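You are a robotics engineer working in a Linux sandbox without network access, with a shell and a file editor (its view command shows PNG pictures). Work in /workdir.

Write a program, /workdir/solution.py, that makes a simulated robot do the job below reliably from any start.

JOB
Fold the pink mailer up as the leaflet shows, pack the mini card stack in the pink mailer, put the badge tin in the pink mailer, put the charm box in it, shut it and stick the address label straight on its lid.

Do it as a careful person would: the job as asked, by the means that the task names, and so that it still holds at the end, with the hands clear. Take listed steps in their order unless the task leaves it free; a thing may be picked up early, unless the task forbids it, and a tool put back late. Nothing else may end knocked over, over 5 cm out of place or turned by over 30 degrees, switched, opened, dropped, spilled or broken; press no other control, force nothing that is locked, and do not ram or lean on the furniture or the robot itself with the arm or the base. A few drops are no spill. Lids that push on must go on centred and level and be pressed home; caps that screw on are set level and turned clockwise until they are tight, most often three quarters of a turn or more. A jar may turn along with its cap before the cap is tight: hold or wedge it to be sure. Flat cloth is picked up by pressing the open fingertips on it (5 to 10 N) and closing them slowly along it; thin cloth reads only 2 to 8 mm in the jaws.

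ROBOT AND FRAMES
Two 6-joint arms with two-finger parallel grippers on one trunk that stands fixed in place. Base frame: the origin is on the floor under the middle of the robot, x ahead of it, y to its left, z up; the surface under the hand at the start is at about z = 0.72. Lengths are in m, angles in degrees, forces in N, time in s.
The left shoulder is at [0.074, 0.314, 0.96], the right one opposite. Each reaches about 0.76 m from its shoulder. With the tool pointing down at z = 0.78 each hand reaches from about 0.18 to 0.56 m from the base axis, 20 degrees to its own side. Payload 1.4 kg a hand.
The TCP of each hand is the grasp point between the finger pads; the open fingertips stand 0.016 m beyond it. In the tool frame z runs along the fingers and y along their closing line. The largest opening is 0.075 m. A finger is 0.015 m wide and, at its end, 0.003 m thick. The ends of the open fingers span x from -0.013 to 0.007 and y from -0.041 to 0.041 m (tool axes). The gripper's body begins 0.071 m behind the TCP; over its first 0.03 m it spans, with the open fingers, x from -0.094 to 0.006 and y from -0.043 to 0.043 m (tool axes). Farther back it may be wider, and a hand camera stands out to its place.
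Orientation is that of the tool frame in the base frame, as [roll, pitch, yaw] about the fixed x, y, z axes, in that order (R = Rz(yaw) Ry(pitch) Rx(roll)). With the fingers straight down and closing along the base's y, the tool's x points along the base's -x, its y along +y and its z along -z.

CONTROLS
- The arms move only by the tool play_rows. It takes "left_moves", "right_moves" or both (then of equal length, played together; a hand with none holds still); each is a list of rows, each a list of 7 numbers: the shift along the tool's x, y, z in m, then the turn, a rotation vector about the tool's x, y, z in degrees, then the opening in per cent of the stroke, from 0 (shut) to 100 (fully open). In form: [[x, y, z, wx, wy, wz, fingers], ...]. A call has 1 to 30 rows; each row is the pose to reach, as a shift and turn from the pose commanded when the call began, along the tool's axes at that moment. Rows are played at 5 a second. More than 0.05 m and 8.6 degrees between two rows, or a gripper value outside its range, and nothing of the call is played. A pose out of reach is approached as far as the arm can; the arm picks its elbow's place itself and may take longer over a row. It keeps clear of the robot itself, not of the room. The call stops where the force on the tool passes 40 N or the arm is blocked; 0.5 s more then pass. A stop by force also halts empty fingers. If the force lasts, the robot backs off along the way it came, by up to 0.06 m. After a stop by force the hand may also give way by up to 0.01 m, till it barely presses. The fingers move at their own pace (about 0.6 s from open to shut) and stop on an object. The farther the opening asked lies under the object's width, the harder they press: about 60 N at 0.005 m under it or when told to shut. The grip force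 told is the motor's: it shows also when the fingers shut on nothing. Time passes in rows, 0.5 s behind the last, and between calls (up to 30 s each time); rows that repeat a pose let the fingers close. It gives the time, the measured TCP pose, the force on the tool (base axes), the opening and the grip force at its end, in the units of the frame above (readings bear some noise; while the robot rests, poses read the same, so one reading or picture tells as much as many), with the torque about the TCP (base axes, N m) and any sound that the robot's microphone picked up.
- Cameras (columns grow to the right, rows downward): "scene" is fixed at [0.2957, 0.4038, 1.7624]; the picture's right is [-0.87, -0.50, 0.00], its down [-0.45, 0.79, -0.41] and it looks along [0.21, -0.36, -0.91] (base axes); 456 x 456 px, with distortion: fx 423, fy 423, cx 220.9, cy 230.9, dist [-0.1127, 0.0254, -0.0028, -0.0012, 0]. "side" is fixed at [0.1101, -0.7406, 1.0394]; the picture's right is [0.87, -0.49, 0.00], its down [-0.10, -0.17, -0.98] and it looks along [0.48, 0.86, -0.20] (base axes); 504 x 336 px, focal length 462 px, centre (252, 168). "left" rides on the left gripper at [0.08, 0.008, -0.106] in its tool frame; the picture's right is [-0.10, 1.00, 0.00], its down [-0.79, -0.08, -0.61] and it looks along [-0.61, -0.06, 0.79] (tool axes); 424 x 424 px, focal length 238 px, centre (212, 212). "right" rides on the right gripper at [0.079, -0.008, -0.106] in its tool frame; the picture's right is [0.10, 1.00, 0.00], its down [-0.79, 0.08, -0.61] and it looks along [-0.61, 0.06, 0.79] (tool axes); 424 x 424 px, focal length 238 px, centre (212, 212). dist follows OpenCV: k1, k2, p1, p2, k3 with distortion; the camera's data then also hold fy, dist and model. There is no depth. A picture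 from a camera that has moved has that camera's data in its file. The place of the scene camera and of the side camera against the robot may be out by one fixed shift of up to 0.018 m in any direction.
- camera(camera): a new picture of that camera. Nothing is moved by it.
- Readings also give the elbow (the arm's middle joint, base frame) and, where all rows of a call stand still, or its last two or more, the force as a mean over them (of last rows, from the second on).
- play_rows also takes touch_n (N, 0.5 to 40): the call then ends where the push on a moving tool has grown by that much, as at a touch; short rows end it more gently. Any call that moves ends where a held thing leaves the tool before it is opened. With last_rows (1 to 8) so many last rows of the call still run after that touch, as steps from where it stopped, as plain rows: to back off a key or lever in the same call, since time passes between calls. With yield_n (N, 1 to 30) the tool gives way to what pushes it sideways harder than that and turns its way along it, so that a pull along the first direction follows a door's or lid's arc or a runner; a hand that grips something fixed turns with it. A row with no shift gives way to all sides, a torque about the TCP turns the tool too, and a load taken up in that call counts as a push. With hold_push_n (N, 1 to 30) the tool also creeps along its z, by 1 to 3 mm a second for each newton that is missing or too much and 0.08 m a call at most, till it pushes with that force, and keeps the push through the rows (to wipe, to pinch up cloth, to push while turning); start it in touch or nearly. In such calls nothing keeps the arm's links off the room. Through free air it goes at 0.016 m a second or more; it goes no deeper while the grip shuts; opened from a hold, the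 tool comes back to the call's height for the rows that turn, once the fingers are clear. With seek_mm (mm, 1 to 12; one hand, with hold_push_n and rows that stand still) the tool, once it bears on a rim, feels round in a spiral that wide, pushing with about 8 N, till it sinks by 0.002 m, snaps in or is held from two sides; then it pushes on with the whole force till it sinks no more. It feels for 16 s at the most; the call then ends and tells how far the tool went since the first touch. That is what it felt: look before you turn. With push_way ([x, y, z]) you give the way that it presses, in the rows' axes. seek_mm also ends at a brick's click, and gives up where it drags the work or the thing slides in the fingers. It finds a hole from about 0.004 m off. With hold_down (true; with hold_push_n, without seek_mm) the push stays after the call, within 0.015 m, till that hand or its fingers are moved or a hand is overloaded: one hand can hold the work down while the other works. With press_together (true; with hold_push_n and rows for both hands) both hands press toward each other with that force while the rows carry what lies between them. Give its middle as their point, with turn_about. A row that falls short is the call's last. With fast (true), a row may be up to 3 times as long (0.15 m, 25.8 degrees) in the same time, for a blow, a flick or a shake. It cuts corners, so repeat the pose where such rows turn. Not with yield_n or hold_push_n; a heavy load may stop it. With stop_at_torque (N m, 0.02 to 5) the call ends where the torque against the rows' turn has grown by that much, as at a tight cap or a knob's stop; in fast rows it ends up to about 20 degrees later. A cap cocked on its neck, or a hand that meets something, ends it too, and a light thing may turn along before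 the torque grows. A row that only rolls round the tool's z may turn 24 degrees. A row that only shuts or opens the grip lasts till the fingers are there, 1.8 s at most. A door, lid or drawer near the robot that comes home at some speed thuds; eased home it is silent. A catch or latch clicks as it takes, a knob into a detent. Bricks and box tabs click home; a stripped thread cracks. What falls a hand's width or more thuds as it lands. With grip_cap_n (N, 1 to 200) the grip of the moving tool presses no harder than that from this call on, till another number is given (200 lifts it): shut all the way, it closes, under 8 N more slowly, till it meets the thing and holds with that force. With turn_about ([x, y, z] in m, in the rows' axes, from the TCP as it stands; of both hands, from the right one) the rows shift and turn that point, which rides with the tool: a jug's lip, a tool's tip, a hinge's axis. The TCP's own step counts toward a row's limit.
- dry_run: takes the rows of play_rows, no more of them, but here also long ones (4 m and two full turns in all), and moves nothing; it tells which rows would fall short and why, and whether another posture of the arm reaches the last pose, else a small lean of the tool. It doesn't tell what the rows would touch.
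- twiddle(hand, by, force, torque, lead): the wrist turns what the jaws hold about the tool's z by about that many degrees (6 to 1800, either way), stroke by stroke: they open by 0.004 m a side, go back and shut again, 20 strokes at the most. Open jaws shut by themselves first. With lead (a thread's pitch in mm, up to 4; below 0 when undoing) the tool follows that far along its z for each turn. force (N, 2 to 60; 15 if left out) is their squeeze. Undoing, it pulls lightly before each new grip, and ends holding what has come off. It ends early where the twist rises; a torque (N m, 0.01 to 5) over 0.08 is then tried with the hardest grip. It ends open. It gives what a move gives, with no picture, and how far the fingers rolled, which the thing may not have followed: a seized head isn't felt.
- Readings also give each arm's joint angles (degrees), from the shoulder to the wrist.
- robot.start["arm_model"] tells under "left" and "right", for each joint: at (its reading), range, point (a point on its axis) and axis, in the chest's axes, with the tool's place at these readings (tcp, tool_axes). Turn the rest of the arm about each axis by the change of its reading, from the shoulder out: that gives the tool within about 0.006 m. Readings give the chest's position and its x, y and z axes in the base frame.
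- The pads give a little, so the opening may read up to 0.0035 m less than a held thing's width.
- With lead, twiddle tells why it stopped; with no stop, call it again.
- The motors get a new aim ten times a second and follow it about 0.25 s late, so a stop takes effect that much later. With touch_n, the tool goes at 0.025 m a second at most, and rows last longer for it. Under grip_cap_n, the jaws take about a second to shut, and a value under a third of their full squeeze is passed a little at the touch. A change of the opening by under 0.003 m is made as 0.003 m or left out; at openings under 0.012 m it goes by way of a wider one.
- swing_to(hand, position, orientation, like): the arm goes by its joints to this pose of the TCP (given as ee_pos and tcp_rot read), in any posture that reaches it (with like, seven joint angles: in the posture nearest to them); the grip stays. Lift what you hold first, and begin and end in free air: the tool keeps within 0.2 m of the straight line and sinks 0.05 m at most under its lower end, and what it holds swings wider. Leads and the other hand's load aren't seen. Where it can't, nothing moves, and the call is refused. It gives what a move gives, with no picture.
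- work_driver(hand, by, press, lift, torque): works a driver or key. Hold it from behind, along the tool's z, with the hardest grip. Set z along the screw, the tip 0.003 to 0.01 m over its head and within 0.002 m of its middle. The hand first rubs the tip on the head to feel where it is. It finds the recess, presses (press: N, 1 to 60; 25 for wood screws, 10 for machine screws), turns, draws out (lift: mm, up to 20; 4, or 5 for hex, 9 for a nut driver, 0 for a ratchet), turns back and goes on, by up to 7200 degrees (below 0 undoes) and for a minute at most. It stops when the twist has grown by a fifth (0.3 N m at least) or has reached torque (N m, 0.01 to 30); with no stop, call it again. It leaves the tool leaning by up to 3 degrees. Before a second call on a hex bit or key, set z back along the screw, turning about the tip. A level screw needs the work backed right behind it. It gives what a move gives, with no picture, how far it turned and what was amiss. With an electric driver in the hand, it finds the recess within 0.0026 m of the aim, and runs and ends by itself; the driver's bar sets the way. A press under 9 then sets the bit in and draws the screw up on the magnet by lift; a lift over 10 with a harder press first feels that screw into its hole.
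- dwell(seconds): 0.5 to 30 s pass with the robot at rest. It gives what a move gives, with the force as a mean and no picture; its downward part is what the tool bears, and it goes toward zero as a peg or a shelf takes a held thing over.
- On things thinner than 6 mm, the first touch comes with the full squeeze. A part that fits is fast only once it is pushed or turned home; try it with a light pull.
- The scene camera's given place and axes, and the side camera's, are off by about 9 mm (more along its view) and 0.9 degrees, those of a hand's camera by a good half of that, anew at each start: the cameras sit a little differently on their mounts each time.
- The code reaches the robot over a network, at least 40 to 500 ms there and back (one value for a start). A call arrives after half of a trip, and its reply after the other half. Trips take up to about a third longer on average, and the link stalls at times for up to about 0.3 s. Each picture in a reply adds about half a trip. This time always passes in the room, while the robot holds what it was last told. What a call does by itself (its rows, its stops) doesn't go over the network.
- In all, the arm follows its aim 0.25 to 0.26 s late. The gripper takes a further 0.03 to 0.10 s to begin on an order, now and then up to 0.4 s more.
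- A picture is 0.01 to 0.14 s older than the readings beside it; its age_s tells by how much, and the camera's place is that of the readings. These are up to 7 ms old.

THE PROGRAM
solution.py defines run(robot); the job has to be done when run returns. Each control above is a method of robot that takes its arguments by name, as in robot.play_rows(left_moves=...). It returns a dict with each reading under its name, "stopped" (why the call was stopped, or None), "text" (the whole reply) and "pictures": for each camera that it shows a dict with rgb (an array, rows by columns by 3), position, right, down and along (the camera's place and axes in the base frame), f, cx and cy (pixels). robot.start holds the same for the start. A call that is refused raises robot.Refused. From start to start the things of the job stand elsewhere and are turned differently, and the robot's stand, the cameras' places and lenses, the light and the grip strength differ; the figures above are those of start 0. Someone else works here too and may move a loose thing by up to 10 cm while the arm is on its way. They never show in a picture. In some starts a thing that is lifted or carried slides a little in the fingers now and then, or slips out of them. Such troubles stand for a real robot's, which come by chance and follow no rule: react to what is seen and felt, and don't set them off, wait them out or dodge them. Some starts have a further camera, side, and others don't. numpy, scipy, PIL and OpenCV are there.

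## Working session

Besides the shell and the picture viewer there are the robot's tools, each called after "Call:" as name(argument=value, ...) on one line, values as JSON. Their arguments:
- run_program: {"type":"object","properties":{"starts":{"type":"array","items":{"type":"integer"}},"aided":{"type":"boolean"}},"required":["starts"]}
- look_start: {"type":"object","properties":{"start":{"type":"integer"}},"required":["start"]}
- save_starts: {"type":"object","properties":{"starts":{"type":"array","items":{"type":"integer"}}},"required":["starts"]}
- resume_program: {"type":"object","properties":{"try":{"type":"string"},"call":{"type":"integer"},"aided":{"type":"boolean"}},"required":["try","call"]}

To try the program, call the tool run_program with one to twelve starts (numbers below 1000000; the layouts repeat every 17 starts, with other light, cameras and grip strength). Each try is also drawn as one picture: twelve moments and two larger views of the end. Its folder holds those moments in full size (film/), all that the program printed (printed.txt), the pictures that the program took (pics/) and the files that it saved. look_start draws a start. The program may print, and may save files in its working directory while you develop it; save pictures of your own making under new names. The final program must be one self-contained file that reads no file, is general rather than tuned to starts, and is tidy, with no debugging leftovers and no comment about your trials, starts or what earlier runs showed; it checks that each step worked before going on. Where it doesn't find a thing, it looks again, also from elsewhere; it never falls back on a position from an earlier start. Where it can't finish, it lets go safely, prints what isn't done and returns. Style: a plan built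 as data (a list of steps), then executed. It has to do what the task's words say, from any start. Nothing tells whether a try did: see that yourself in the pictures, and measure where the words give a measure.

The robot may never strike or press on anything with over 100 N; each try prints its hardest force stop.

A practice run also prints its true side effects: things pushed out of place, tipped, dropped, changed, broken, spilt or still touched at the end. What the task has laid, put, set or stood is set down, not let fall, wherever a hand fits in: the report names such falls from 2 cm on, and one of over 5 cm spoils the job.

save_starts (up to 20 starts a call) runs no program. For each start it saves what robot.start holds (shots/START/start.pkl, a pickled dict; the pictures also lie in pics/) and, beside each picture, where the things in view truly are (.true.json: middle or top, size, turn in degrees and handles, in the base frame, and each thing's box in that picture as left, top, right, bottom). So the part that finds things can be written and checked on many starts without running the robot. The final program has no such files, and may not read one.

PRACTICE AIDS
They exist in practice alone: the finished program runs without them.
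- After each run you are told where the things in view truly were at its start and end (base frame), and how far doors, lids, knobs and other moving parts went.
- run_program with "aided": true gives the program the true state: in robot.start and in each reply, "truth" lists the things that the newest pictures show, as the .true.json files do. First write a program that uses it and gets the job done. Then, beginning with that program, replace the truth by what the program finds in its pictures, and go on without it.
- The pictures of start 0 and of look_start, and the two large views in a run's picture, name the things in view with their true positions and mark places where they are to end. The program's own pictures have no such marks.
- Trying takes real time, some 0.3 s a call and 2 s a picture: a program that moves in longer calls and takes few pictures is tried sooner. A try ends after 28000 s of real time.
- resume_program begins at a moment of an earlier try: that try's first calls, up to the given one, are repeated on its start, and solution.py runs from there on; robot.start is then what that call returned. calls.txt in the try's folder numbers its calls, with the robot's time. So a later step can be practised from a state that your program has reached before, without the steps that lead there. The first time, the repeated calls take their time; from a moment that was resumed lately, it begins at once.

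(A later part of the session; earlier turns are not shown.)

```bash
cd /workdir; cat src/d_see.py
```

```text
# ---------------------------------------------------------------- seeing the mailer

COLOURS = {"pink": (190, 146, 158), "wood": (175, 155, 122), "white": (205, 205, 205), "paper": (160, 156, 150),
           "slate": (62, 66, 75), "blue": (55, 79, 110), "yellow": (195, 172, 68), "purple": (102, 70, 142),
           "teal": (50, 115, 118), "black": (32, 32, 33), "floor": (75, 58, 38), "red": (150, 85, 85),
           "lilac": (200, 170, 215)}


class Picture:
    """A picture, its camera's pose, and how pink each of its pixels is."""

    def __init__(self, data):
        self.rgb = np.asarray(data["rgb"], np.float32)
        self.focal, self.centre = vec(data["f"], data.get("fy", data["f"])), vec(data["cx"], data["cy"]) - 0.5
        self.distortion = np.zeros(5) if data.get("dist") is None else data["dist"]
        self.pose = self.given = camera_pose(data)
        red, green, blue = np.moveaxis(cv2.GaussianBlur(self.rgb, (0, 0), 0.6), -1, 0)
        magenta = np.sqrt(red * blue) - green
        clear = (magenta > 0.12 * green + 3) & (red > blue) & (red > 70)
        self.pink = magenta / (np.median(magenta[clear]) if clear.sum() > 200 else 35)
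        self.cast = np.median(self.rgb[clear], axis=0) / COLOURS["pink"] if clear.sum() > 200 else np.ones(3)
        dark = (red < 0.42 * np.percentile(red, 85)) & (self.pink < 0.4)
        self.hidden = cv2.dilate(cv2.morphologyEx(dark.astype(np.uint8), cv2.MORPH_OPEN, np.ones((6, 6))), np.ones((7, 7)))
        self.covered = np.pad(np.zeros(np.subtract(red.shape, 4), np.uint8), 2, constant_values=1)
        self.hidden |= self.covered

    @property
    def eye(self):
        return self.pose[:3, 3]

    def project(self, points):
        local = (points - self.eye) @ self.pose[:3, :3]
        x, y = np.moveaxis(np.clip(local[..., :2] / np.maximum(local[..., 2:], 1), -1.3, 1.3), -1, 0)
        k1, k2, p1, p2, k3 = self.distortion
        r = x * x + y * y
        radial = 1 + r * (k1 + r * (k2 + r * k3))
        return np.stack([x * radial + 2 * p1 * x * y + p2 * (r + 2 * x * x),
                         y * radial + 2 * p2 * x * y + p1 * (r + 2 * y * y)], -1) * self.focal + self.centre

    def at(self, image, pixels, order=1):
        return map_coordinates(image, np.moveaxis(pixels[..., ::-1], -1, 0), order=order, mode="nearest")

    def hide(self, centres, radii):
        """Mark the pixels that these balls cover."""
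        depths = (centres - self.eye) @ self.pose[:3, 2]
        for pixel, radius, depth in zip(self.project(centres), radii, depths):
            if depth > 1.5 * radius + 20:
                cv2.circle(self.covered, tuple(int(round(p)) for p in pixel), int(self.focal[0] * (radius + 2) / depth + 1), 1, -1)
        self.hidden |= self.covered


def card_model():
    """Points along all panels' outlines, their outward directions, whether they lie on creases, and the planes that bound each panel."""
    owners, points, outward, planes = [], [], [], np.tile(vec(0, 0, 0, -1), (len(PANELS), 10, 1))
    for index, panel in enumerate(PANELS.values()):
        planes[index, :2] = (0, 0, 1, -CARD / 2), (0, 0, -1, -CARD / 2)
        for k, (a, b) in enumerate(zip(panel.outline, np.roll(panel.outline, -1, 0))):
            normal = np.r_[unit(b - a)[::-1] * (1, -1), 0]
            planes[index, 2 + k] = np.r_[normal, -normal[:2] @ a]
            count = int(np.linalg.norm(b - a) / 5)
            for share in (np.arange(count) + 0.5) / max(count, 1):
                owners.append(index), points.append(np.r_[a + (b - a) * share, 0]), outward.append(normal)
    flat = Mailer(np.eye(4)).frames()
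    beyond = np.array([apply(list(flat.values())[i], point + normal / 2) for i, point, normal in zip(owners, points, outward)])
    creased = np.any([beside(name, apply(inv(frame), beyond)) < 0 for name, frame in flat.items()], axis=0)
    return np.array(owners), np.array(points), np.array(outward), creased, planes


OWNERS, OUTLINE, OUTWARD, CREASED, PLANES = card_model()


def carried_by(hinge):
    """The panels that turn with a hinge."""
    names = [hinge]
    for name, panel in PANELS.items():
        names += [name] * (panel.parent in names)
    return names


CARRIED = {hinge: np.isin(list(PANELS), carried_by(hinge)) for hinge in PANELS}
Edges = namedtuple("Edges", "owners points outward pixels normals slopes")


def first_hits(frames, eye, points):
    """For the lines of sight through points: the panel met first (-1 for none), and whether on one of its faces."""
    planes = (PLANES @ inv(frames)).reshape(-1, 4).astype(np.float32)
    rates = ((points - eye).astype(np.float32) @ planes[:, :3].T).reshape(-1, *PLANES.shape[:2])
    rates[np.abs(rates) < 1e-6] = 1e-6
    crossings = -(planes @ np.r_[eye, 1].astype(np.float32)).reshape(PLANES.shape[:2]) / rates
    entries, exits = np.where(rates < 0, crossings, 0), np.where(rates > 0, crossings, np.inf).min(-1)
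    depths = entries.max(-1)
    depths[depths >= exits] = np.inf
    panels, rays = depths.argmin(1), np.arange(len(points))
    met = np.isfinite(depths[rays, panels])
    return np.where(met, panels, -1), met & (entries[rays, panels].argmax(-1) < 2)


def visible_edges(picture, mailer, among=slice(None)):
    """The points at which a pink face should border on something else in a picture."""
    frames = np.array(list(mailer.frames().values()))
    owners, own = OWNERS[among], frames[OWNERS[among]]
    points = own[:, :3, 3] + np.einsum("nij,nj->ni", own[:, :3, :3], OUTLINE[among])
    outward = np.einsum("nij,nj->ni", own[:, :3, :3], OUTWARD[among])
    points += own[:, :3, 2] * CARD / 2 * np.sign(((picture.eye - points) * own[:, :3, 2]).sum(1))[:, None]
    pixels = picture.project(points)
    rates = np.stack([picture.project(points + step) - pixels for step in np.eye(3)], -1)
    along = np.einsum("nij,nj->ni", rates, np.cross(own[:, :3, 2], outward))
    normals = unit(along[:, ::-1] * (1, -1) + 1e-9)
    slopes = np.einsum("ni,nij->nj", normals, rates)
    scale = (slopes * outward).sum(1, keepdims=True)
    edges = Edges(owners, points, outward, pixels, normals * np.sign(scale), slopes * np.sign(scale))
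    keep = np.flatnonzero((picture.at(picture.hidden, pixels, 0) == 0) & (np.abs(scale[:, 0]) > 0.15) & (np.linalg.norm(along, axis=1) > 0.15))
    step = outward / np.maximum(np.abs(scale), 0.15)
    keep = keep[~first_hits(frames, picture.eye, (points + 2.4 * step)[keep])[1]]
    folds = keep[CREASED[among][keep]]
    keep = np.setdiff1d(keep, folds[first_hits(frames, picture.eye, (points + 2.4 * step + 1.5 * CARD * outward)[folds])[0] >= 0])
    inside, face = first_hits(frames, picture.eye, (points - 2 * step)[keep])
    return Edges(*[field[keep[face & (inside == owners[keep])]] for field in edges])


def edge_offsets(picture, edges, reach):
    """How far outward of each expected edge the pink ends in the picture, and how clearly."""
    steps = np.arange(-reach - 2, reach + 2.1, 0.5)
    pixels = edges.pixels[:, None] + steps[:, None] * edges.normals[:, None]
    pink = picture.at(picture.pink, pixels)
    capped = np.clip(pink, 0, 0.8) / 0.8
    clearness = (capped[:, :-8] + capped[:, 1:-7] + capped[:, 2:-6]) / 3 - np.minimum(capped[:, 6:-2], capped[:, 8:])
    fall = pink[:, 2:-6] - pink[:, 6:-2]
    rating = np.clip(clearness, 0, 1) * np.clip(fall, 0, 1.5) * np.exp(-(steps[4:-4] / reach) ** 2) * (picture.at(picture.hidden, pixels[:, 4:-4], 0) == 0)
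    rows, best = np.arange(len(pink)), np.clip(rating.argmax(1), 1, len(steps) - 10)
    before, peak, after = (fall[rows, best + k] for k in (-1, 0, 1))
    offsets = steps[4 + best] + np.clip(0.25 * (after - before) / np.maximum(2 * peak - before - after, 1e-3), -0.75, 0.75)
    return offsets, np.clip(clearness[rows, best], 0, 1) * (rating[rows, best] > 0.03)


def agreement(picture, mailer, among=slice(None), reach=2.5):
    """For each edge point that should be in view, how well the picture bears it out (0 to 1)."""
    offsets, clearness = edge_offsets(picture, visible_edges(picture, mailer, among), reach)
    return np.clip(clearness / 0.6, 0, 1) / (1 + (offsets / (0.7 * reach)) ** 4)


def scan(picture, pose, ranges, steps, radius, template):
    """The pose, within ranges of x, y and heading, at which a template's points meet the highest values.

    For each step's size the template gives images, points in the thing's frame, and their weights.
    """
    scale = picture.focal[0] / np.linalg.norm(picture.eye - pose[:3, 3])
    for step in steps:
        sizes = vec(step, step, np.degrees(step / radius))
        x, y, heading = grid(*[np.arange(-n, n + 1) * size for n, size in zip(np.ceil(ranges / sizes), sizes)])
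        poses, ratings = pose @ shift(x, y) @ turn(2, heading), 0
        for image, points, weights in template(step):
            blurred = cv2.GaussianBlur(image, (0, 0), max(0.5 * step * scale, 0.6))
            ratings += np.concatenate([picture.at(blurred, picture.project(apply(part, points)), int(step * scale < 1.5)) @ weights
                                       for part in np.array_split(poses, len(poses) // 2000 + 1)])
        pose, ranges = poses[ratings.argmax()], 1.4 * sizes * (np.asarray(ranges) > 0)
    return pose


def search(picture, mailer, distance, angle):
    """The mailer moved over the table, by up to this distance and angle, to where its outline suits the picture best."""
    pink = np.where(picture.hidden, 0.5, np.clip(picture.pink * 2 - 0.5, 0, 1)).astype(np.float32)
    frames = np.array(list(mailer.frames().values()))
    points = frames[OWNERS, :3, 3] + np.einsum("nij,nj->ni", frames[OWNERS, :3, :3], OUTLINE)
    outward = np.einsum("nij,nj->ni", frames[OWNERS, :3, :3], OUTWARD)
    rim = np.flatnonzero(first_hits(frames, picture.eye, points + 10 * outward)[0] < 0)
    rim = rim[::len(rim) // 120 + 1]
    pairs = apply(inv(mailer.pose), np.concatenate([points[rim] - 9 * outward[rim], points[rim] + 9 * outward[rim]]))
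    return mailer.folded({}, scan(picture, mailer.pose, (distance, distance, angle), (14, 6, 2.5), 170,
                                  lambda step: [(pink, pairs, np.repeat([1, -1], len(rim)))]))


def fit(picture, mailer, spread, hinges, reaches=(10, 7, 5, 4, 3, 3), start=None):
    """The mailer adjusted to a picture's edges, and the information that these hold on its pose and the named hinges.

    `spread` tells how unsure its pose is (shifts and turns in its own frame), `hinges` how unsure each angle.
    """
    weights, state = np.r_[spread, list(hinges.values())] ** -2.0, start or mailer
    for reach in reaches:
        edges, frames = visible_edges(picture, state), state.frames()
        offsets, clearness = edge_offsets(picture, edges, reach)
        turning = [np.radians(np.cross(edges.points - frame[:3, 3], edges.slopes) @ frame[:3, :3])
                   for frame in [state.pose] + [frames[name] for name in hinges]]
        rates = np.column_stack([edges.slopes @ state.pose[:3, :3], turning[0]]
                                + [-rate[:, 1] * CARRIED[name][edges.owners] for name, rate in zip(hinges, turning[1:])])
        known = np.r_[six_of(inv(mailer.pose) @ state.pose), [state.angles[name] - mailer.angles[name] for name in hinges]]
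        change = np.zeros(len(weights))
        for tolerance in np.linspace(reach, max(reach / 4, 0.8), 5):
            trust = 0.4 * clearness ** 2 / (1 + ((offsets - rates @ change) / tolerance) ** 2) ** 2
            information = rates.T @ (trust[:, None] * rates)
            change = np.linalg.solve(information + np.diag(weights), rates.T @ (trust * offsets) - weights * known)
        state = state.folded({name: state.angles[name] + step for name, step in zip(hinges, change[6:])}, state.pose @ pose_of(change[:6]))
    return state, information


# ---------------------------------------------------------------- calibrating

ARM_SPREAD = np.repeat(vec(2, 2, 10, 1, 6, 0.6), 3)
SCENE_SPREAD = np.repeat(vec(14, 1.0), 3)
HAND_JITTER = np.repeat(vec(0.7, 0.2), 3)
SEEN_FINGERTIPS = vec((4.7, -39.2, 14.8), (4.7, 39.2, 14.8))
LINE_OF_SIGHT = unit(vec(-0.3, 0, 1))
Sighting = namedtuple("Sighting", "side picture joints mailer weight")


def photograph(cell, side=None):
    """A picture of one hand's camera or of the scene camera, with the camera's calibrated pose and the arms marked."""
    name = SIDE.get(side, "scene")
    for _ in range(4 if side else 0):
        before = cell.arms[side].reading
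        cell.wait(0.5)
        if np.abs(cell.arms[side].reading - before).max() < 1:
            break
    picture = Picture(cell.call("camera", camera=name)["pictures"][name])
    picture.cast = cell.casts.setdefault(name, picture.cast)
    picture.pose = cell.arms[side].pose @ cell.arms[side].true_lens() if side else picture.given @ pose_of(cell.scene_error)
    if side:
        burden = cell.arms[side].burden
        picture.hide(apply(cell.arms[side].pose, burden[None, :3]), burden[3:])
    for other in set(SIDE) - {side}:
        arm = cell.arms[other]
        links = arm.true_links(arm.joints)
        picture.hide(*arm.balls(links, arm.width))
        for a, b in zip(links[1:3], links[2:4]):
            picture.hide(np.linspace(a[:3, 3], b[:3, 3], 10), np.full(10, 35))
    return picture


def viewing(cell, side, point, distances, attitudes, cost=0.0):
    """The best of the poses in which a hand's camera sees a point from one of these distances, clear of the fingers."""
    lens = cell.arms[side].lens[:3, 3]
    poses = np.concatenate([placed(attitudes, point, lens + distance * LINE_OF_SIGHT) for distance in distances])
    cost = (cost + np.zeros((len(distances), len(attitudes))) + np.arange(len(distances))[:, None]).ravel()
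    return cell.choose(side, [Stage(poses, OPEN, cell.mailer, (), cost), Stage(shift(z=-35) @ poses, OPEN, cell.mailer)])[0].poses


def fingertip_pixels(pictures, arm):
    """Where the open fingers end in a hand's pictures; they are what stays dark in all of them."""
    light = np.percentile([picture.rgb.max(2) for picture in pictures], 75, axis=0).astype(np.float32)
    found = []
    for u, v in pictures[0].project(apply(pictures[0].pose @ inv(arm.lens), SEEN_FINGERTIPS)).astype(int) - 45:
        window = cv2.resize(light[v:v + 100, u:u + 90], None, fx=4, fy=4)
        labels = cv2.connectedComponents((window < (np.percentile(window, 2) + np.median(window[:200])) / 2).astype(np.uint8))[1]
        rows, columns = np.nonzero(labels == np.bincount(labels[-1], minlength=2)[1:].argmax() + 1)
        if not len(rows) or rows.min() == 0:
            raise Trouble(f"the {arm.name} hand's fingertips are not seen")
        found.append((u + (columns[rows < rows.min() + 5].mean() + 0.5) / 4 - 0.5, v + rows.min() / 4 - 0.5))
    return np.array(found)


def sight(cell, side):
    """How the flat mailer lies before a camera, and how much that finding counts; None if it is not made out."""
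    picture = photograph(cell, side)
    mailer, information = fit(picture, cell.mailer, (40, 40, 20, 4, 4, 8), {}, (16, 12, 9, 6, 4, 3, 2, 2), search(picture, cell.mailer, 42, 9))
    borne_out = agreement(picture, mailer)
    if borne_out.sum() < 35 or borne_out.mean() < 0.7:
        return None
    doubt = inv(information + 1e-4 * np.eye(6))
    if side:
        tool = inv(mailer.pose) @ cell.arms[side].pose
        lever = np.transpose([six_of(tool @ pose_of(step) @ inv(tool)) for step in np.diag(HAND_JITTER)])
        doubt += lever @ lever.T
    return Sighting(side, picture, side and cell.arms[side].joints, inv(picture.pose) @ mailer.pose, inv(np.linalg.cholesky(doubt)))


def explain(cell, sightings, fingertips):
    """Adjust the arms, the cameras and the mailer's place to all sightings; tells how badly each is then met."""
    def misfits(values):
        cell.arms[LEFT].errors, cell.arms[RIGHT].errors, cell.scene_error, place = np.split(values, (18, 36, 42))
        cell.mailer = Mailer(flat_pose(*place))
        cameras = {None: iter([s.picture.given @ pose_of(cell.scene_error) for s in sightings if not s.side])}
        for side in {s.side for s in sightings} - {None}:
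            arm = cell.arms[side]
            cameras[side] = iter(arm.true_links(np.array([s.joints for s in sightings if s.side == side]))[-1] @ arm.true_lens())
        parts = [s.weight @ six_of(inv(next(cameras[s.side]) @ s.mailer) @ cell.mailer.pose) for s in sightings]
        for side, (picture, pixels) in fingertips.items():
            seen = picture.project(apply(picture.pose @ inv(cell.arms[side].true_lens()), SEEN_FINGERTIPS))
            parts.append((seen - pixels).ravel() / 0.5)
        return np.concatenate(parts + [values[:42] / np.r_[ARM_SPREAD, ARM_SPREAD, SCENE_SPREAD]])

    start = np.r_[cell.arms[LEFT].errors, cell.arms[RIGHT].errors, cell.scene_error, cell.mailer.pose[:2, 3], heading_of(cell.mailer.pose)]
    best = least_squares(misfits, start, loss="soft_l1", f_scale=2.5, x_scale="jac", max_nfev=8).x
    return np.linalg.norm(misfits(best)[:6 * len(sightings)].reshape(-1, 6), axis=1)


def varied_views(cell, side, count):
    """Poses for looking at the flat mailer whose joint angles differ as much as they can."""
    attitudes = ATTITUDES[-ATTITUDES[:, 2, 2] > cos(50)]
    lens = cell.arms[side].lens[:3, 3]
    poses = np.concatenate([placed(attitudes, apply(cell.mailer.pose, vec(x, side * y, 0)), lens + 250 * LINE_OF_SIGHT)
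                            for x, y in ((-40, 0), (0, 90), (60, 0), (110, 40))])
    joints, cost = cell.rate(side, Stage(poses, OPEN, cell.mailer))
    good = np.flatnonzero(cost + cell.rate(side, Stage(shift(z=-45) @ poses, OPEN, cell.mailer))[1] < 1)
    if len(good) < count:
        raise Trouble(f"the {SIDE[side]} hand cannot get a view of the mailer")
    chosen = [good[np.linalg.norm(joints[good] - np.median(joints[good], axis=0), axis=1).argmin()]]
    while len(chosen) < count:
        chosen.append(good[np.linalg.norm((joints[good, None] - joints[chosen]) * (1, 1, 1, 1, 1, 0.6), axis=2).min(1).argmax()])
    return poses[chosen[:1] + sorted(chosen[1:], key=lambda i: joints[i, 5])]


def calibrate(cell):
    """Find the flat mailer and, by looking at it from many sides, the errors of the arms and of the cameras."""
    for side, arm in cell.arms.items():
        arm.errors, cell.scene_error = np.zeros(18), np.zeros(6)
        cell.park(side)
    cell.mailer = search(photograph(cell), Mailer(flat_pose(360, -90, 0)), 240, 54)
    sightings, fingertips = [sight(cell, None)], {}
    if sightings[0] is None:
        raise Trouble("the flat mailer is not seen")
    for side in SIDE:
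        for pose in varied_views(cell, side, 7):
            cell.travel(side, pose, OPEN)
            sightings += filter(None, [sight(cell, side)])
            misfits = explain(cell, sightings, fingertips)
        pictures = [s.picture for s in sightings if s.side == side]
        if len(pictures) < 5:
            raise Trouble(f"the {SIDE[side]} camera has too few good views of the mailer")
        fingertips[side] = pictures[0], fingertip_pixels(pictures, cell.arms[side])
        cell.park(side)
    misfits = explain(cell, sightings + list(filter(None, [sight(cell, None)])), fingertips)
    say("   misfits", misfits)
    if np.sort(misfits)[-2] > 6 or misfits[[0, -1]].max() > 6:
        raise Trouble("the pictures of the mailer do not agree")


# ---------------------------------------------------------------- following the mailer

def support(picture, mailer, among=slice(None)):
    return (agreement(picture, mailer, among, 3) - 0.4).sum()


def swept(picture, mailer, paths):
    """Of several ways in which the mailer may be folded, the one that the picture bears out best; a great change needs good grounds."""
    def change(angles):
        return max((abs(angle - mailer.angles[name]) for name, angle in angles.items()), default=0)

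    def shown(angles):
        return change(angles) < 12 or support(picture, mailer.folded(angles), np.any([CARRIED[name] for name in angles], axis=0)[OWNERS]) > 2

    ranked = sorted([{}] + paths, key=lambda angles: min(change(angles) / 4, 4) - support(picture, mailer.folded(angles)))
    return mailer.folded(next(filter(shown, ranked)))


def span(hinge, low, high):
    """Angles of a hinge between two bounds, in steps that suit the length of what it carries."""
    step = 2 if hinge in ("back wall", "lid") or "outer" in hinge else 3.5
    return [{hinge: angle} for angle in np.arange(low, high + 1, step)]


def follow_mailer(picture, mailer, choices, moved, height, locked):
    """The mailer as a picture shows it, how well it does, and how unsure the pose and the angles then are."""
    choices = [paths for paths in choices if not locked & set(paths[0])]
    hinges = {name: 0.7 + abs(angle) / 25 for name, angle in mailer.angles.items() if name not in locked and not -5 <= angle <= 2}
    hinges.update({name: 6 for paths in choices for name in paths[0]})

    def fitted(far):
        spread = np.r_[far, far, height, height / 3, height / 3, far / 2]
        state = fit(picture, search(picture, mailer, far, far / 3) if far > 10 else mailer, spread, hinges, (10, 7, 5))[0]
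        for paths in choices:
            state = swept(picture, state, paths)
        guess = mailer.folded({name: state.angles[name] for paths in choices for name in paths[0]})
        state, information = fit(picture, guess, spread, hinges, (5, 4, 3, 3), state)
        doubts = np.sqrt(np.diag(inv(information + np.diag(np.r_[spread, list(hinges.values())] ** -2.0))))
        return state, agreement(picture, state), dict(zip(hinges, doubts[6:]), pose=np.linalg.norm(doubts[[0, 1, 5]]))

    near, far = fitted(3.0), fitted(moved)
    return far if support(picture, far[0]) > support(picture, near[0]) + 5 else near


def take_in(cell, picture, guess, choices, moved, height):
    """Bring the model of the mailer up to date with a picture, if that bears it out; tells whether it does."""
    state, borne_out, doubts = follow_mailer(picture, guess, choices, moved, height, cell.locked)
    cell.looked(picture, state, borne_out, doubts)
    if borne_out.sum() > 0.52 * len(borne_out) + 5:
        cell.mailer = state
    return cell.mailer is state


def look(cell, side=None, choices=(), moved=14.0):
    """Bring the model of the mailer up to date with a new picture, and give that picture.

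    `choices` are lists of ways in which parts of it may be folded. If it is not where it was, it is looked for.
    """
    picture = photograph(cell, side)
    if not take_in(cell, picture, cell.mailer, choices, moved, 3.0 if side else 0.7):
        scene = photograph(cell) if side else picture
        if any(take_in(cell, scene, guess, choices, 14.0, 0.7) for guess in (cell.mailer, search(scene, cell.mailer, 130, 36))):
            if side:
                take_in(cell, picture, cell.mailer, choices, 8.0, 3.0)
        elif sum((agreement(each, cell.mailer, reach=5) - 0.4).sum() for each in (picture, scene)) < 0:
            raise Trouble("the mailer is not made out")
    return picture


def overlooking(cell, side, point, distances, toward=(0, 0, -1)):
    """A pose from which a hand's camera looks at a point, as nearly in this direction as there is room."""
    sights = ATTITUDES[:, :3, :3] @ LINE_OF_SIGHT @ unit(vec(*toward))
    return viewing(cell, side, point, distances, ATTITUDES[sights > cos(45)], 60 * (1 - sights[sights > cos(45)]))


def overviews(cell):
    """Pictures of the table: first the scene camera's, then those of the hands' cameras from several places."""
    for side in SIDE:
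        cell.park(side)
    yield photograph(cell)
    for side in SIDE:
        for y in (400, 200, 0):
            cell.travel(side, overlooking(cell, side, vec(430, side * y, TABLE), (320, 280), (0.3, 0, -1)), OPEN)
            yield photograph(cell, side)
        cell.park(side)
```

```bash
cd /workdir; for s in 85 35 19 20 38 74 25 27 28 30 31 33; do echo "== $s"; grep -E "TROUBLE|SKIP|UNDONE|>> (shut|lay|press)" runs/051_start$s/out.txt | cut -c1-150 | awk '{printf "%s; ", $0} END {print ""}' | sed 's/  */ /g; s/\[[0-9]* min, cpu [0-9]* s\]//g'; done
```

```text
== 85
 TROUBLE the left hand cannot reach along its way; TROUBLE it has not come out as it should; TROUBLE the arms cannot get at the work; TROUBLE the arms cannot get at the work; SKIP roll the right inner wall in; TROUBLE the mini card stack is not seen in the mailer; >> shut the lid ; TROUBLE a move ended early (stopped in row 3 (right hand): the held thing left the tool; the commanded pose is now the measured one); >> shut the lid ; TROUBLE the arms cannot get at the work; >> shut the lid ; TROUBLE the arms cannot get at the work; SKIP shut the lid; >> lay the label on the lid ; TROUBLE the arms cannot get at the work; >> lay the label on the lid ; TROUBLE the arms cannot get at the work; >> lay the label on the lid ; TROUBLE the arms cannot get at the work; SKIP lay the label on the lid; >> press the label on ; TROUBLE the label is not seen on the lid; >> press the label on ; TROUBLE the label is not seen on the lid; >> press the label on ; TROUBLE the label is not seen on the lid; UNDONE 1 press the label on; 
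== 35
 TROUBLE it has not come out as it should; TROUBLE a move fell short; >> shut the lid ; TROUBLE a move ended early (stopped in row 6 (right hand): the held thing left the tool; the commanded pose is now the measured one); >> shut the lid ; TROUBLE the mailer has moved; >> shut the lid ; >> lay the label on the lid ; TROUBLE the label is not in the fingers; >> lay the label on the lid ; >> press the label on ; UNDONE 0 []; 
== 19
 TROUBLE a move fell short; TROUBLE the mini card stack is not seen in the mailer; >> shut the lid ; TROUBLE a move ended early (stopped in row 7 (right hand): the held thing left the tool; the commanded pose is now the measured one); >> shut the lid ; TROUBLE the arms cannot get at the work; >> shut the lid ; TROUBLE the arms cannot get at the work; SKIP shut the lid; >> lay the label on the lid ; TROUBLE the arms cannot get at the work; >> lay the label on the lid ; TROUBLE the arms cannot get at the work; >> lay the label on the lid ; TROUBLE the arms cannot get at the work; SKIP lay the label on the lid; >> press the label on ; TROUBLE the label is not seen on the lid; >> press the label on ; TROUBLE the label is not seen on the lid; >> press the label on ; TROUBLE the label is not seen on the lid; UNDONE 1 press the label on; 
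== 20
>> shut the lid ; >> lay the label on the lid ; >> press the label on ; UNDONE 0 []; 
== 38
 TROUBLE the mini card stack is not in the fingers; TROUBLE the mini card stack is not seen in the mailer; >> shut the lid ; TROUBLE a move ended early (stopped in row 5 (right hand): the held thing left the tool; the commanded pose is now the measured one); >> shut the lid ; >> lay the label on the lid ; TROUBLE the label is not in the fingers; >> lay the label on the lid ; TROUBLE the address label is not seen; >> lay the label on the lid ; TROUBLE the address label is not seen; SKIP lay the label on the lid; >> press the label on ; TROUBLE the label is not seen on the lid; >> press the label on ; TROUBLE the label is not seen on the lid; >> press the label on ; TROUBLE the label is not seen on the lid; UNDONE 1 press the label on; 
== 74
 TROUBLE it has not come out as it should; TROUBLE the arms cannot get at the work; TROUBLE the arms cannot get at the work; SKIP roll the right inner wall in; >> shut the lid ; TROUBLE a move ended early (stopped in row 6 (right hand): the held thing left the tool; the commanded pose is now the measured one); >> shut the lid ; TROUBLE the mailer has moved; >> shut the lid ; >> lay the label on the lid ; >> press the label on ; UNDONE 0 []; 
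== 25
 TROUBLE the arms cannot get at the work; TROUBLE it has not come out as it should; TROUBLE it has not come out as it should; TROUBLE the left hand cannot reach along its way; TROUBLE the left hand cannot reach along its way; TROUBLE the left hand cannot reach along its way; SKIP roll the left inner wall in; TROUBLE no clear way for the right hand; TROUBLE it has not come out as it should; TROUBLE the arms cannot get at the work; TROUBLE the arms cannot get at the work; SKIP roll the right inner wall in; >> shut the lid ; TROUBLE a move ended early (stopped in row 5 (right hand): the held thing left the tool; the commanded pose is now the measured one); >> shut the lid ; TROUBLE the arms cannot get at the work; >> shut the lid ; TROUBLE the arms cannot get at the work; SKIP shut the lid; >> lay the label on the lid ; TROUBLE the arms cannot get at the work; >> lay the label on the lid ; TROUBLE the arms cannot get at the work; >> lay the label on the lid ; TROUBLE the arms cannot get at the work; SKIP lay the label on the lid; >> press the label on ; TROUBLE the label is not seen on the lid; >> press the label on ; TROUBLE the label is not seen on the lid; >> press the label on ; TROUBLE the label is not seen on the lid; UNDONE 1 press the label on; 
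== 27
 TROUBLE a move ended early (stopped in row 7 (left hand): the force on the tool passed its limit at 40 N (the readings are from after the stop); th; >> shut the lid ; TROUBLE a move ended early (stopped in row 6 (right hand): the held thing left the tool; the commanded pose is now the measured one); >> shut the lid ; >> lay the label on the lid ; >> press the label on ; UNDONE 0 []; 
== 28
 TROUBLE the arms cannot get at the work; TROUBLE it has not come out as it should; >> shut the lid ; TROUBLE a move ended early (stopped in row 5 (right hand): the held thing left the tool; the commanded pose is now the measured one); >> shut the lid ; >> lay the label on the lid ; >> press the label on ; UNDONE 0 []; 
== 30
 TROUBLE the left hand cannot reach along its way; TROUBLE a move fell short; >> shut the lid ; TROUBLE a move ended early (stopped in row 6 (right hand): the held thing left the tool; the commanded pose is now the measured one); >> shut the lid ; TROUBLE the arms cannot get at the work; >> shut the lid ; TROUBLE the arms cannot get at the work; SKIP shut the lid; >> lay the label on the lid ; TROUBLE the arms cannot get at the work; >> lay the label on the lid ; TROUBLE the arms cannot get at the work; >> lay the label on the lid ; TROUBLE the arms cannot get at the work; SKIP lay the label on the lid; >> press the label on ; TROUBLE the label is not seen on the lid; >> press the label on ; TROUBLE the label is not seen on the lid; >> press the label on ; TROUBLE the label is not seen on the lid; UNDONE 1 press the label on; 
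== 31
 TROUBLE it has not come out as it should; TROUBLE 141.94410447884144 is not a number from 0 to 100; TROUBLE 126.79311147081994 is not a number from 0 to 100; SKIP roll the right inner wall in; >> shut the lid ; >> lay the label on the lid ; >> press the label on ; UNDONE 0 []; 
== 33
 TROUBLE a move fell short; TROUBLE the mini card stack is not seen in the mailer; >> shut the lid ; TROUBLE a move ended early (stopped in row 6 (right hand): the held thing left the tool; the commanded pose is now the measured one); >> shut the lid ; TROUBLE the arms cannot get at the work; >> shut the lid ; TROUBLE the arms cannot get at the work; SKIP shut the lid; >> lay the label on the lid ; TROUBLE the arms cannot get at the work; >> lay the label on the lid ; TROUBLE the arms cannot get at the work; >> lay the label on the lid ; TROUBLE the arms cannot get at the work; SKIP lay the label on the lid; >> press the label on ; TROUBLE the label is not seen on the lid; >> press the label on ; TROUBLE the label is not seen on the lid; >> press the label on ; TROUBLE the label is not seen on the lid; UNDONE 1 press the label on; 
```

```bash
cd /workdir; for s in 20 28 33; do echo "== $s"; awk '/>> shut the lid/{f=1} />> lay the label/{f=0} f' runs/051_start$s/out.txt | grep -v "NO WAY" | grep -v " back tip" | sed -E 's/ (fw|lfe|rfe|lbe|rbe|low|lwt|liw|row|rwt|riw)~?=[-0-9.]+//g' | cut -c1-190 | head -42; done
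```

```text
== 20
>> shut the lid [58 min, cpu 111 s]
   thread right 0.2s room 8 effort 1 {} 90/90/35 92/83/35
   thread left 0.4s room 7 effort 11 {'leaflet': (-3, 18), 'mailer': (-4, 8)} 0/-115/60
   look #653 70 0.69 d[ 0.7 -2.3 -0.1  0.4  0.4  0.2] moved[-2.2 -2.   0.1] ±1.3±4(89) tf=58±3(59)±4(89)±4(89)±2(90)±4(91)±4(89) llw=103±5(103)±4(89)±4(89)±4(90)±4(94)±4(85) rlw=103±5(103)
   look #657 46 0.81 d[ 0.  -0.4  1.1 -0.3  0.2  0.5] moved[-0.7  1.9  0.3] ±3.6±3(89) tf=58±2(59)±4(89)±4(89)±4(90)±4(91)±4(89) llw=103±5(103)±4(89)±4(89)±4(90)±4(94)±4(85)
#659 t1396 shut tip[ 66.4 -10.1 184.2] err[-0.  -0.1  0.5] F[5.8 0.9 1.4] w74.7 lag [3. 0.] | [399. -46. 721.] 7.0 0 llw=103 bw=89 rlw=103 tf=60
#661 t1398 shut tip[ 42.5  -9.7 165.1] err[ 0.3  0.3 -1.3] F[2.6 0.1 3.5] w74.7 lag [6. 1.] | [399. -46. 721.] 7.0 0 llw=103 bw=91 rlw=103 l=8.7 tf=83
#663 t1401 shut tip[ 14.4  -9.4 138.4] err[-2.   0.6 -2.7] F[2.8 0.4 3.4] w43.0 lag [8. 2.] | [399. -46. 721.] 8.0 0 llw=103 bw=91 rlw=103 l=11 tf=115
#665 t1403 shut tip[-13.7  -9.4 120.2] err[0.6 0.5 4.2] F[ 0.3 -1.1  4.4] w32.3 lag [11.  2.] | [399. -46. 721.] 8.0 0 llw=103 bw=91 rlw=103 l=38 tf=115
#667 t1405 shut tip[-26.5  -9.1  93.7] err[-0.3  0.9  0.8] F[-2.8 -0.8  6.2] w31.9 lag [12.  2.] | [401. -44. 721.] 8.0 0 llw=103 bw=91 rlw=103 l=59 tf=115
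#669 t1408 shut tip[-26.5  -7.2  81.7] err[12.2  2.9  9.5] F[-3.  -1.4  3.8] w56.1 lag [31.  6.] | [401. -44. 721.] 8.0 0 llw=103 bw=91 rlw=103 l=64 tf=106
#671 t1409 shut tip[-42.1  -8.3  61.1] err[ 7.8  1.7 -2.3] F[0.4 1.2 3.6] w75.0 lag [33.  7.] | [397. -47. 721.] 7.0 0 llw=103 bw=91 rlw=103 l=91 tf=88
   thread right 0.2s room 31 effort 0 {} 112/-38/24
   look #678 119 0.73 d[ 1.4  0.5  0.5 -0.3  0.2 -0. ] moved[-0.7  0.1 -0.5] ±2.7±4(89) bw=93±2(91) l=88±6(91) tf=100±6(88)±4(89)±4(90)±2(90)±4(90)±4(89) llw=103±5(103)±4(89)±4(90)±2(90)±4(9
   RESCUE {'tf': (100, 88.1)}
#678 t1424 done | [397. -47. 721.] 7.0 0 llw=103 bw~=91 rlw~=103 l=91 tf=88
   things mcs[ 6.  8. 11.] 89/0 bt[ 4. -1. 27.] -10/0 cb[ 3. -1. 43.] -90/0 al[ -69. -443.   75.] -79/0
CHECKPOINT #679 t1426 shut the lid
== 28
>> shut the lid [57 min, cpu 122 s]
   thread right 0.2s room 9 effort 1 {} 90/90/35 92/83/35
   thread left 0.5s room 16 effort 4 {} -20/-115/60
   look #690 91 0.66 d[-0.2 -3.   0.6 -0.3  0.2 -1.3] moved[ 2.5 -2.1 -0.5] ±1.6±2(89) tf=61±3(59)±4(89)±4(89)±4(90)±4(88)±4(92) llw=101±2(103)±4(89)±4(89)±4(90)±4(94)±4(85) rlw=103±5(102)
   look #695 51 0.88 d[-0.5 -2.3  1.1 -0.5  0.1 -0.5] moved[-0.3  0.7  0.8] ±3.6±2(89) tf=60±2(59)±4(89)±4(89)±4(90)±4(88)±4(92) llw=101±5(103)±4(89)±4(89)±4(90)±4(94)±4(85) rlw=103±5(102)
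#697 t1372 shut tip[ 72.5  -9.2 182.7] err[ 1.1  0.8 -0.5] F[6.6 0.2 1.7] w74.8 lag [4. 0.] | [387. -50. 721.] 11.0 0 bw=89 rlw=102 l=-0.5 tf=60 llw=103
#699 t1374 shut tip[ 45.3  -8.3 166.5] err[ 1.4  1.7 -0.5] F[ 4.4 -0.   2.5] w74.8 lag [8. 1.] | [387. -50. 721.] 11.0 0 bw=91 rlw=102 l=10 tf=78 llw=103
#701 t1376 shut tip[ 18.7  -8.2 140.5] err[ 2.4  1.8 -0.5] F[ 4.3 -0.5  4.7] w43.2 lag [11.  2.] | [387. -50. 721.] 11.0 0 bw=91 rlw=102 l=9 tf=115 llw=103
   STOP #702 stopped in row 5 (right hand): the held thing left the tool; the commanded pose is now the measured one []
   TROUBLE a move ended early (stopped in row 5 (right hand): the held thing left the tool; the commanded pose is now the measured one)
#704 t1380 then | [388. -50. 721.] 11.0 0 bw=91 rlw=102 l=31 tf=115 llw=103
   look #708 55 0.91 d[-0.2 -3.3  1.  -0.5  0.1 -1.4] moved[-11.5  12.3  -1.8] ±4.1±4(90) bw=90±3(91) tf=79±6(115)±4(89)±4(90)±4(90)±4(88)±4(92) llw=101±5(103)±4(89)±4(90)±2(90)±4(94)±4(86) 
   thread right 0.2s room 18 effort 0 {} 150/-10/24
   look #711 61 0.69 d[-0.1 -2.7  1.5 -0.7  0.1 -0.7] moved[0.1 0.6 0.6] ±2.3±4(90) bw=91±3(91) l=17±4(15) tf=74±3(68)±4(89)±4(90)±2(90)±4(88)±4(92) llw=101±5(103)±4(89)±4(90)±4(94)±4(86) rl
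>> shut the lid [59 min, cpu 125 s]
   thread right 0.2s room 9 effort 0 {} 90/90/10 90/64/11
   thread left 0.6s room 16 effort 8 {'mailer': (-4, 2)} -60/-115/60
   look #716 154 0.55 d[-0.6 -2.6  0.8 -0.3  0.2 -0.7] moved[-0.5  0.1  0.1] ±0.9±3(90) tf=69±1(68)±4(89)±4(90)±4(90)±4(88)±4(92) llw=103±1(103)±4(89)±4(90)±4(90)±4(94)±4(86) rlw=103±5(102)
   look #720 138 0.62 d[ 0.3 -0.6  0.9 -0.8  0.2 -0.3] moved[0.9 2.  0.4] ±2.1 tf=69±2(68)±4(89)±4(90)±4(90)±4(88)±4(92) llw=103±5(103)±4(89)±4(90)±2(90)±4(94)±4(86)
#722 t1418 shut tip[ 29.9 -10.2 162.8] err[-0.1 -0.3  1. ] F[2.  1.1 2.6] w74.2 lag [8. 1.] | [373. -39. 721.] 10.0 0 bw=91 rlw=102 l=15 tf=70 llw=103
#724 t1420 shut tip[ 16.9 -10.3 148.4] err[ 0.5 -0.3  0.2] F[4.4 2.5 1.5] w74.2 lag [1. 1.] | [373. -39. 721.] 10.0 0 bw=91 rlw=102 l=24 tf=82 llw=103
#726 t1422 shut tip[ 11.8 -11.3 138.2] err[-3.7 -1.3 -0.2] F[-5.7 -1.8  1.7] w43.6 lag [11.  1.] | [373. -39. 721.] 10.0 0 bw=91 rlw=102 l=21 tf=108 llw=103
#728 t1424 shut tip[-14.5 -10.7 114.6] err[-0.9 -0.7  0.6] F[2.3 1.2 2.2] w32.8 lag [6. 0.] | [373. -39. 721.] 10.0 0 bw=91 rlw=102 l=41 tf=115 llw=103
#730 t1425 shut tip[-26.5 -11.7  91.8] err[-1.4 -1.6  0.6] F[-2.1  1.5  4.8] w33.0 lag [11.  1.] | [373. -39. 721.] 10.0 0 bw=91 rlw=102 l=59 tf=115 llw=103
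#732 t1427 shut tip[-27.8  -9.2  75.2] err[10.5  0.7  4.8] F[-0.6 -0.8  3.6] w56.0 lag [23.  5.] | [373. -39. 721.] 10.0 0 bw=91 rlw=102 l=68 tf=104 llw=103
#734 t1429 shut tip[-39.5  -9.5  58.4] err[10.4  0.4 -3.2] F[0.3 0.9 3.7] w75.0 lag [28.  6.] | [372. -39. 721.] 10.0 0 bw=91 rlw=102 l=91 tf=88 llw=103
   thread right 0.2s room 31 effort 0 {} 109/-41/24
   look #741 120 0.75 d[ 1.  -0.4  1.4 -0.5  0.1 -0.2] moved[-0.3  0.3  0. ] ±2.2±2(89) bw=92±1(91) l=88±5(91) tf=100±6(88)±4(89)±4(90)±2(90)±4(87)±4(92) llw=101±5(103)±4(89)±4(90)±2(90)±4(9
   RESCUE {'tf': (100, 88.1)}
#741 t1441 done | [372. -39. 721.] 10.0 0 bw=91 rlw~=102 l=91 tf=88 llw=103
   things mcs[ 8. -3. 11.] 89/0 bt[ 9. -3. 27.] -9/0 cb[10. -8. 43.] -90/0 al[ -25. -432.   75.] 80/0
CHECKPOINT #742 t1443 shut the lid
== 33
>> shut the lid [59 min, cpu 133 s]
   thread right 0.2s room 7 effort 1 {} 90/90/40 92/84/40
   thread left 0.4s room 6 effort 18 {'leaflet': (-1, 18), 'mailer': (-8, 6)} -20/-105/70
   thread right 0.2s room 7 effort 1 {} 90/90/40 92/84/40
   thread left 0.4s room 6 effort 18 {'leaflet': (-1, 18), 'mailer': (-8, 6)} -20/-105/70
   look #719 97 0.65 d[-2.   0.3  0.3 -0.6  0.5 -0.4] moved[-1.3 -0.1  0.1] ±2.7±2(89) tf=60±2(59)±4(89)±4(89)±4(90)±4(83)±5(96) llw=103±3(103)±4(89)±4(89)±4(90)±4(93)±4(86) rlw=99±5(102)
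   look #724 55 0.80 d[-1.7  0.6  1.7 -0.3  0.4 -0. ] moved[0.2 0.3 0.4] ±3.6±3(89)±4(89)±4(89)±4(90)±4(83)±5(96) llw=103±5(103)±4(89)±4(89)±4(90)±4(93)±4(86) rlw=99±5(102)
#726 t1419 shut tip[ 70.4  -8.8 183.8] err[ 1.3  1.2 -0.5] F[5.6 0.7 1.1] w75.2 lag [5. 1.] | [419. -52. 721.] 6.0 0 bw=89 rlw=102 llw=103 tf=59
#728 t1420 shut tip[ 44.2  -8.8 167. ] err[ 1.4  1.2 -0.2] F[5.4 0.1 3. ] w75.2 lag [8. 2.] | [419. -52. 721.] 6.0 0 bw=91 l=10 rlw=102 llw=103 tf=76
#730 t1423 shut tip[ 18.3  -8.6 140.8] err[ 2.   1.4 -0.7] F[2.5 1.2 4.5] w43.2 lag [12.  2.] | [419. -52. 721.] 6.0 0 bw=90 l=9 rlw=102 llw=103 tf=115
   STOP #731 stopped in row 6 (right hand): the held thing left the tool; the commanded pose is now the measured one []
   TROUBLE a move ended early (stopped in row 6 (right hand): the held thing left the tool; the commanded pose is now the measured one)
#733 t1427 then | [422. -52. 721.] 6.0 0 bw=91 l=38 rlw=102 llw=103 tf=110
   look #737 15 0.00 d[-100.5  197.4    1.7   -0.4    0.3   25. ] moved[ 0.  0. -0.] ±4.5±4(90) bw=88±4(91) tf=40±6(65)±4(90)±4(90)±4(90)±4(83)±5(96) llw=103±5(103)±4(89)±4(90)±4(90)±4(93)±4
   look #737 15 0.00 d[-100.5  197.4    1.7   -0.4    0.3   25. ] moved[ 0.  0. -0.] ±4.5±4(90) bw=88±4(91) tf=40±6(65)±4(90)±4(90)±4(90)±4(83)±5(96) llw=103±5(103)±4(89)±4(90)±4(90)±4(93)±4
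   look #737 14 0.21 d[ 73.4 154.3   1.3  -0.4   0.2  -0.2] moved[ 139.5 -112.5  -25.2] ±3.9±4(90) bw=90±3(91) tf=61±6(65)±4(90)±4(90)±4(90)±4(83)±5(96) llw=103±5(103)±4(89)±4(90)±4(90)±4(93
   LOOK FAILED
   RESCUE {'l': (0, 20.1)}
   RESCUE [-100.5  197.4    1.7   -0.4    0.3   25. ]
   thread right 0.2s room 33 effort 0 {} 139/-26/36
   look #741 90 0.54 d[ 0.2  1.1  1.8 -0.1 -0.1  0.1] moved[0.2 1.1 0.1] ±2.2±2(90) bw=89±3(91) l=25±4(20) tf=65±3(65)±4(89)±4(90)±4(83)±5(96) llw=103±5(102)±4(89)±4(90)±2(90)±4(93)±4(87) rl
   look #742 42 0.97 d[-0.2  0.6 -0.  -0.  -0.   0.2] moved[-0.2  0.6  0.2] ±3.3±4(90) bw=89±3(91) l=23±4(20) tf=59±6(65)±4(89)±4(90)±4(90)±4(83)±5(96) llw=103±5(102)±4(89)±4(90)±4(90)±4(93)
   look #742 89 0.55 d[ 0.4  1.5  1.4 -0.  -0.1  0.2] moved[0.6 0.9 0. ] ±2.6±2(90) bw=89±3(91) l=24±4(20) tf=66±3(65)±4(89)±4(90)±4(83)±5(96) llw=103±5(102)±4(89)±4(90)±2(90)±4(93)±4(87) rl
>> shut the lid [61 min, cpu 139 s]
   thread right 0.2s room 9 effort 0 {} 90/74/5 90/45/7
   thread right 0.2s room 12 effort 0 {} 90/85/15 91/72/16
   thread left 0.5s room 19 effort 11 {'mailer': (-5, 18)} -40/-98/60
   slide 232 [  24.8 -219.1  -23.8]
   thread right 0.2s room 9 effort 0 {} 90/74/5 90/45/7
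   TROUBLE the arms cannot get at the work
#742 t1442 then | [ 448. -271.  721.] -19.0 0 bw~=91 l=20 rlw=102 llw=102 tf=65
   look #744 85 0.84 d[ 2.1 -2.6  0.1  0.  -0.   0.3] moved[ 2.3 -3.3  0.1] ±3.1±4(90) bw=87±2(91) l=66±3(20) tf=58±6(65)±4(89)±4(90)±4(90)±4(83)±5(96) llw=103±5(102)±4(89)±4(90)±4(90)±4(93)
   RESCUE {'l': (66, 20.1)}
   thread right 0.2s room 33 effort 1 {} 139/-26/36
   look #747 86 0.64 d[ 4.3 -0.1  1.9  0.  -0.3 -0.2] moved[ 2.2  2.5 -0.5] ±2.6±2(90) bw=89±3(91) l=25±4(20) tf=65±2(65)±4(89)±4(90)±4(83)±5(96) llw=103±5(102)±4(89)±4(90)±4(93)±4(87) rlw=9
>> shut the lid [62 min, cpu 147 s]
   thread right 0.2s room 10 effort 0 {} 90/0/3 90/0/5
   thread right 0.3s room 13 effort 0 {} 90/73/10 90/64/11
   thread left 0.9s room 19 effort 9 {'mailer': (-5, 7)} -40/-98/60
   slide 235 [  28.7 -221.6  -24.1]
   thread right 0.2s room 10 effort 0 {} 90/0/3 90/0/5
   TROUBLE the arms cannot get at the work
```

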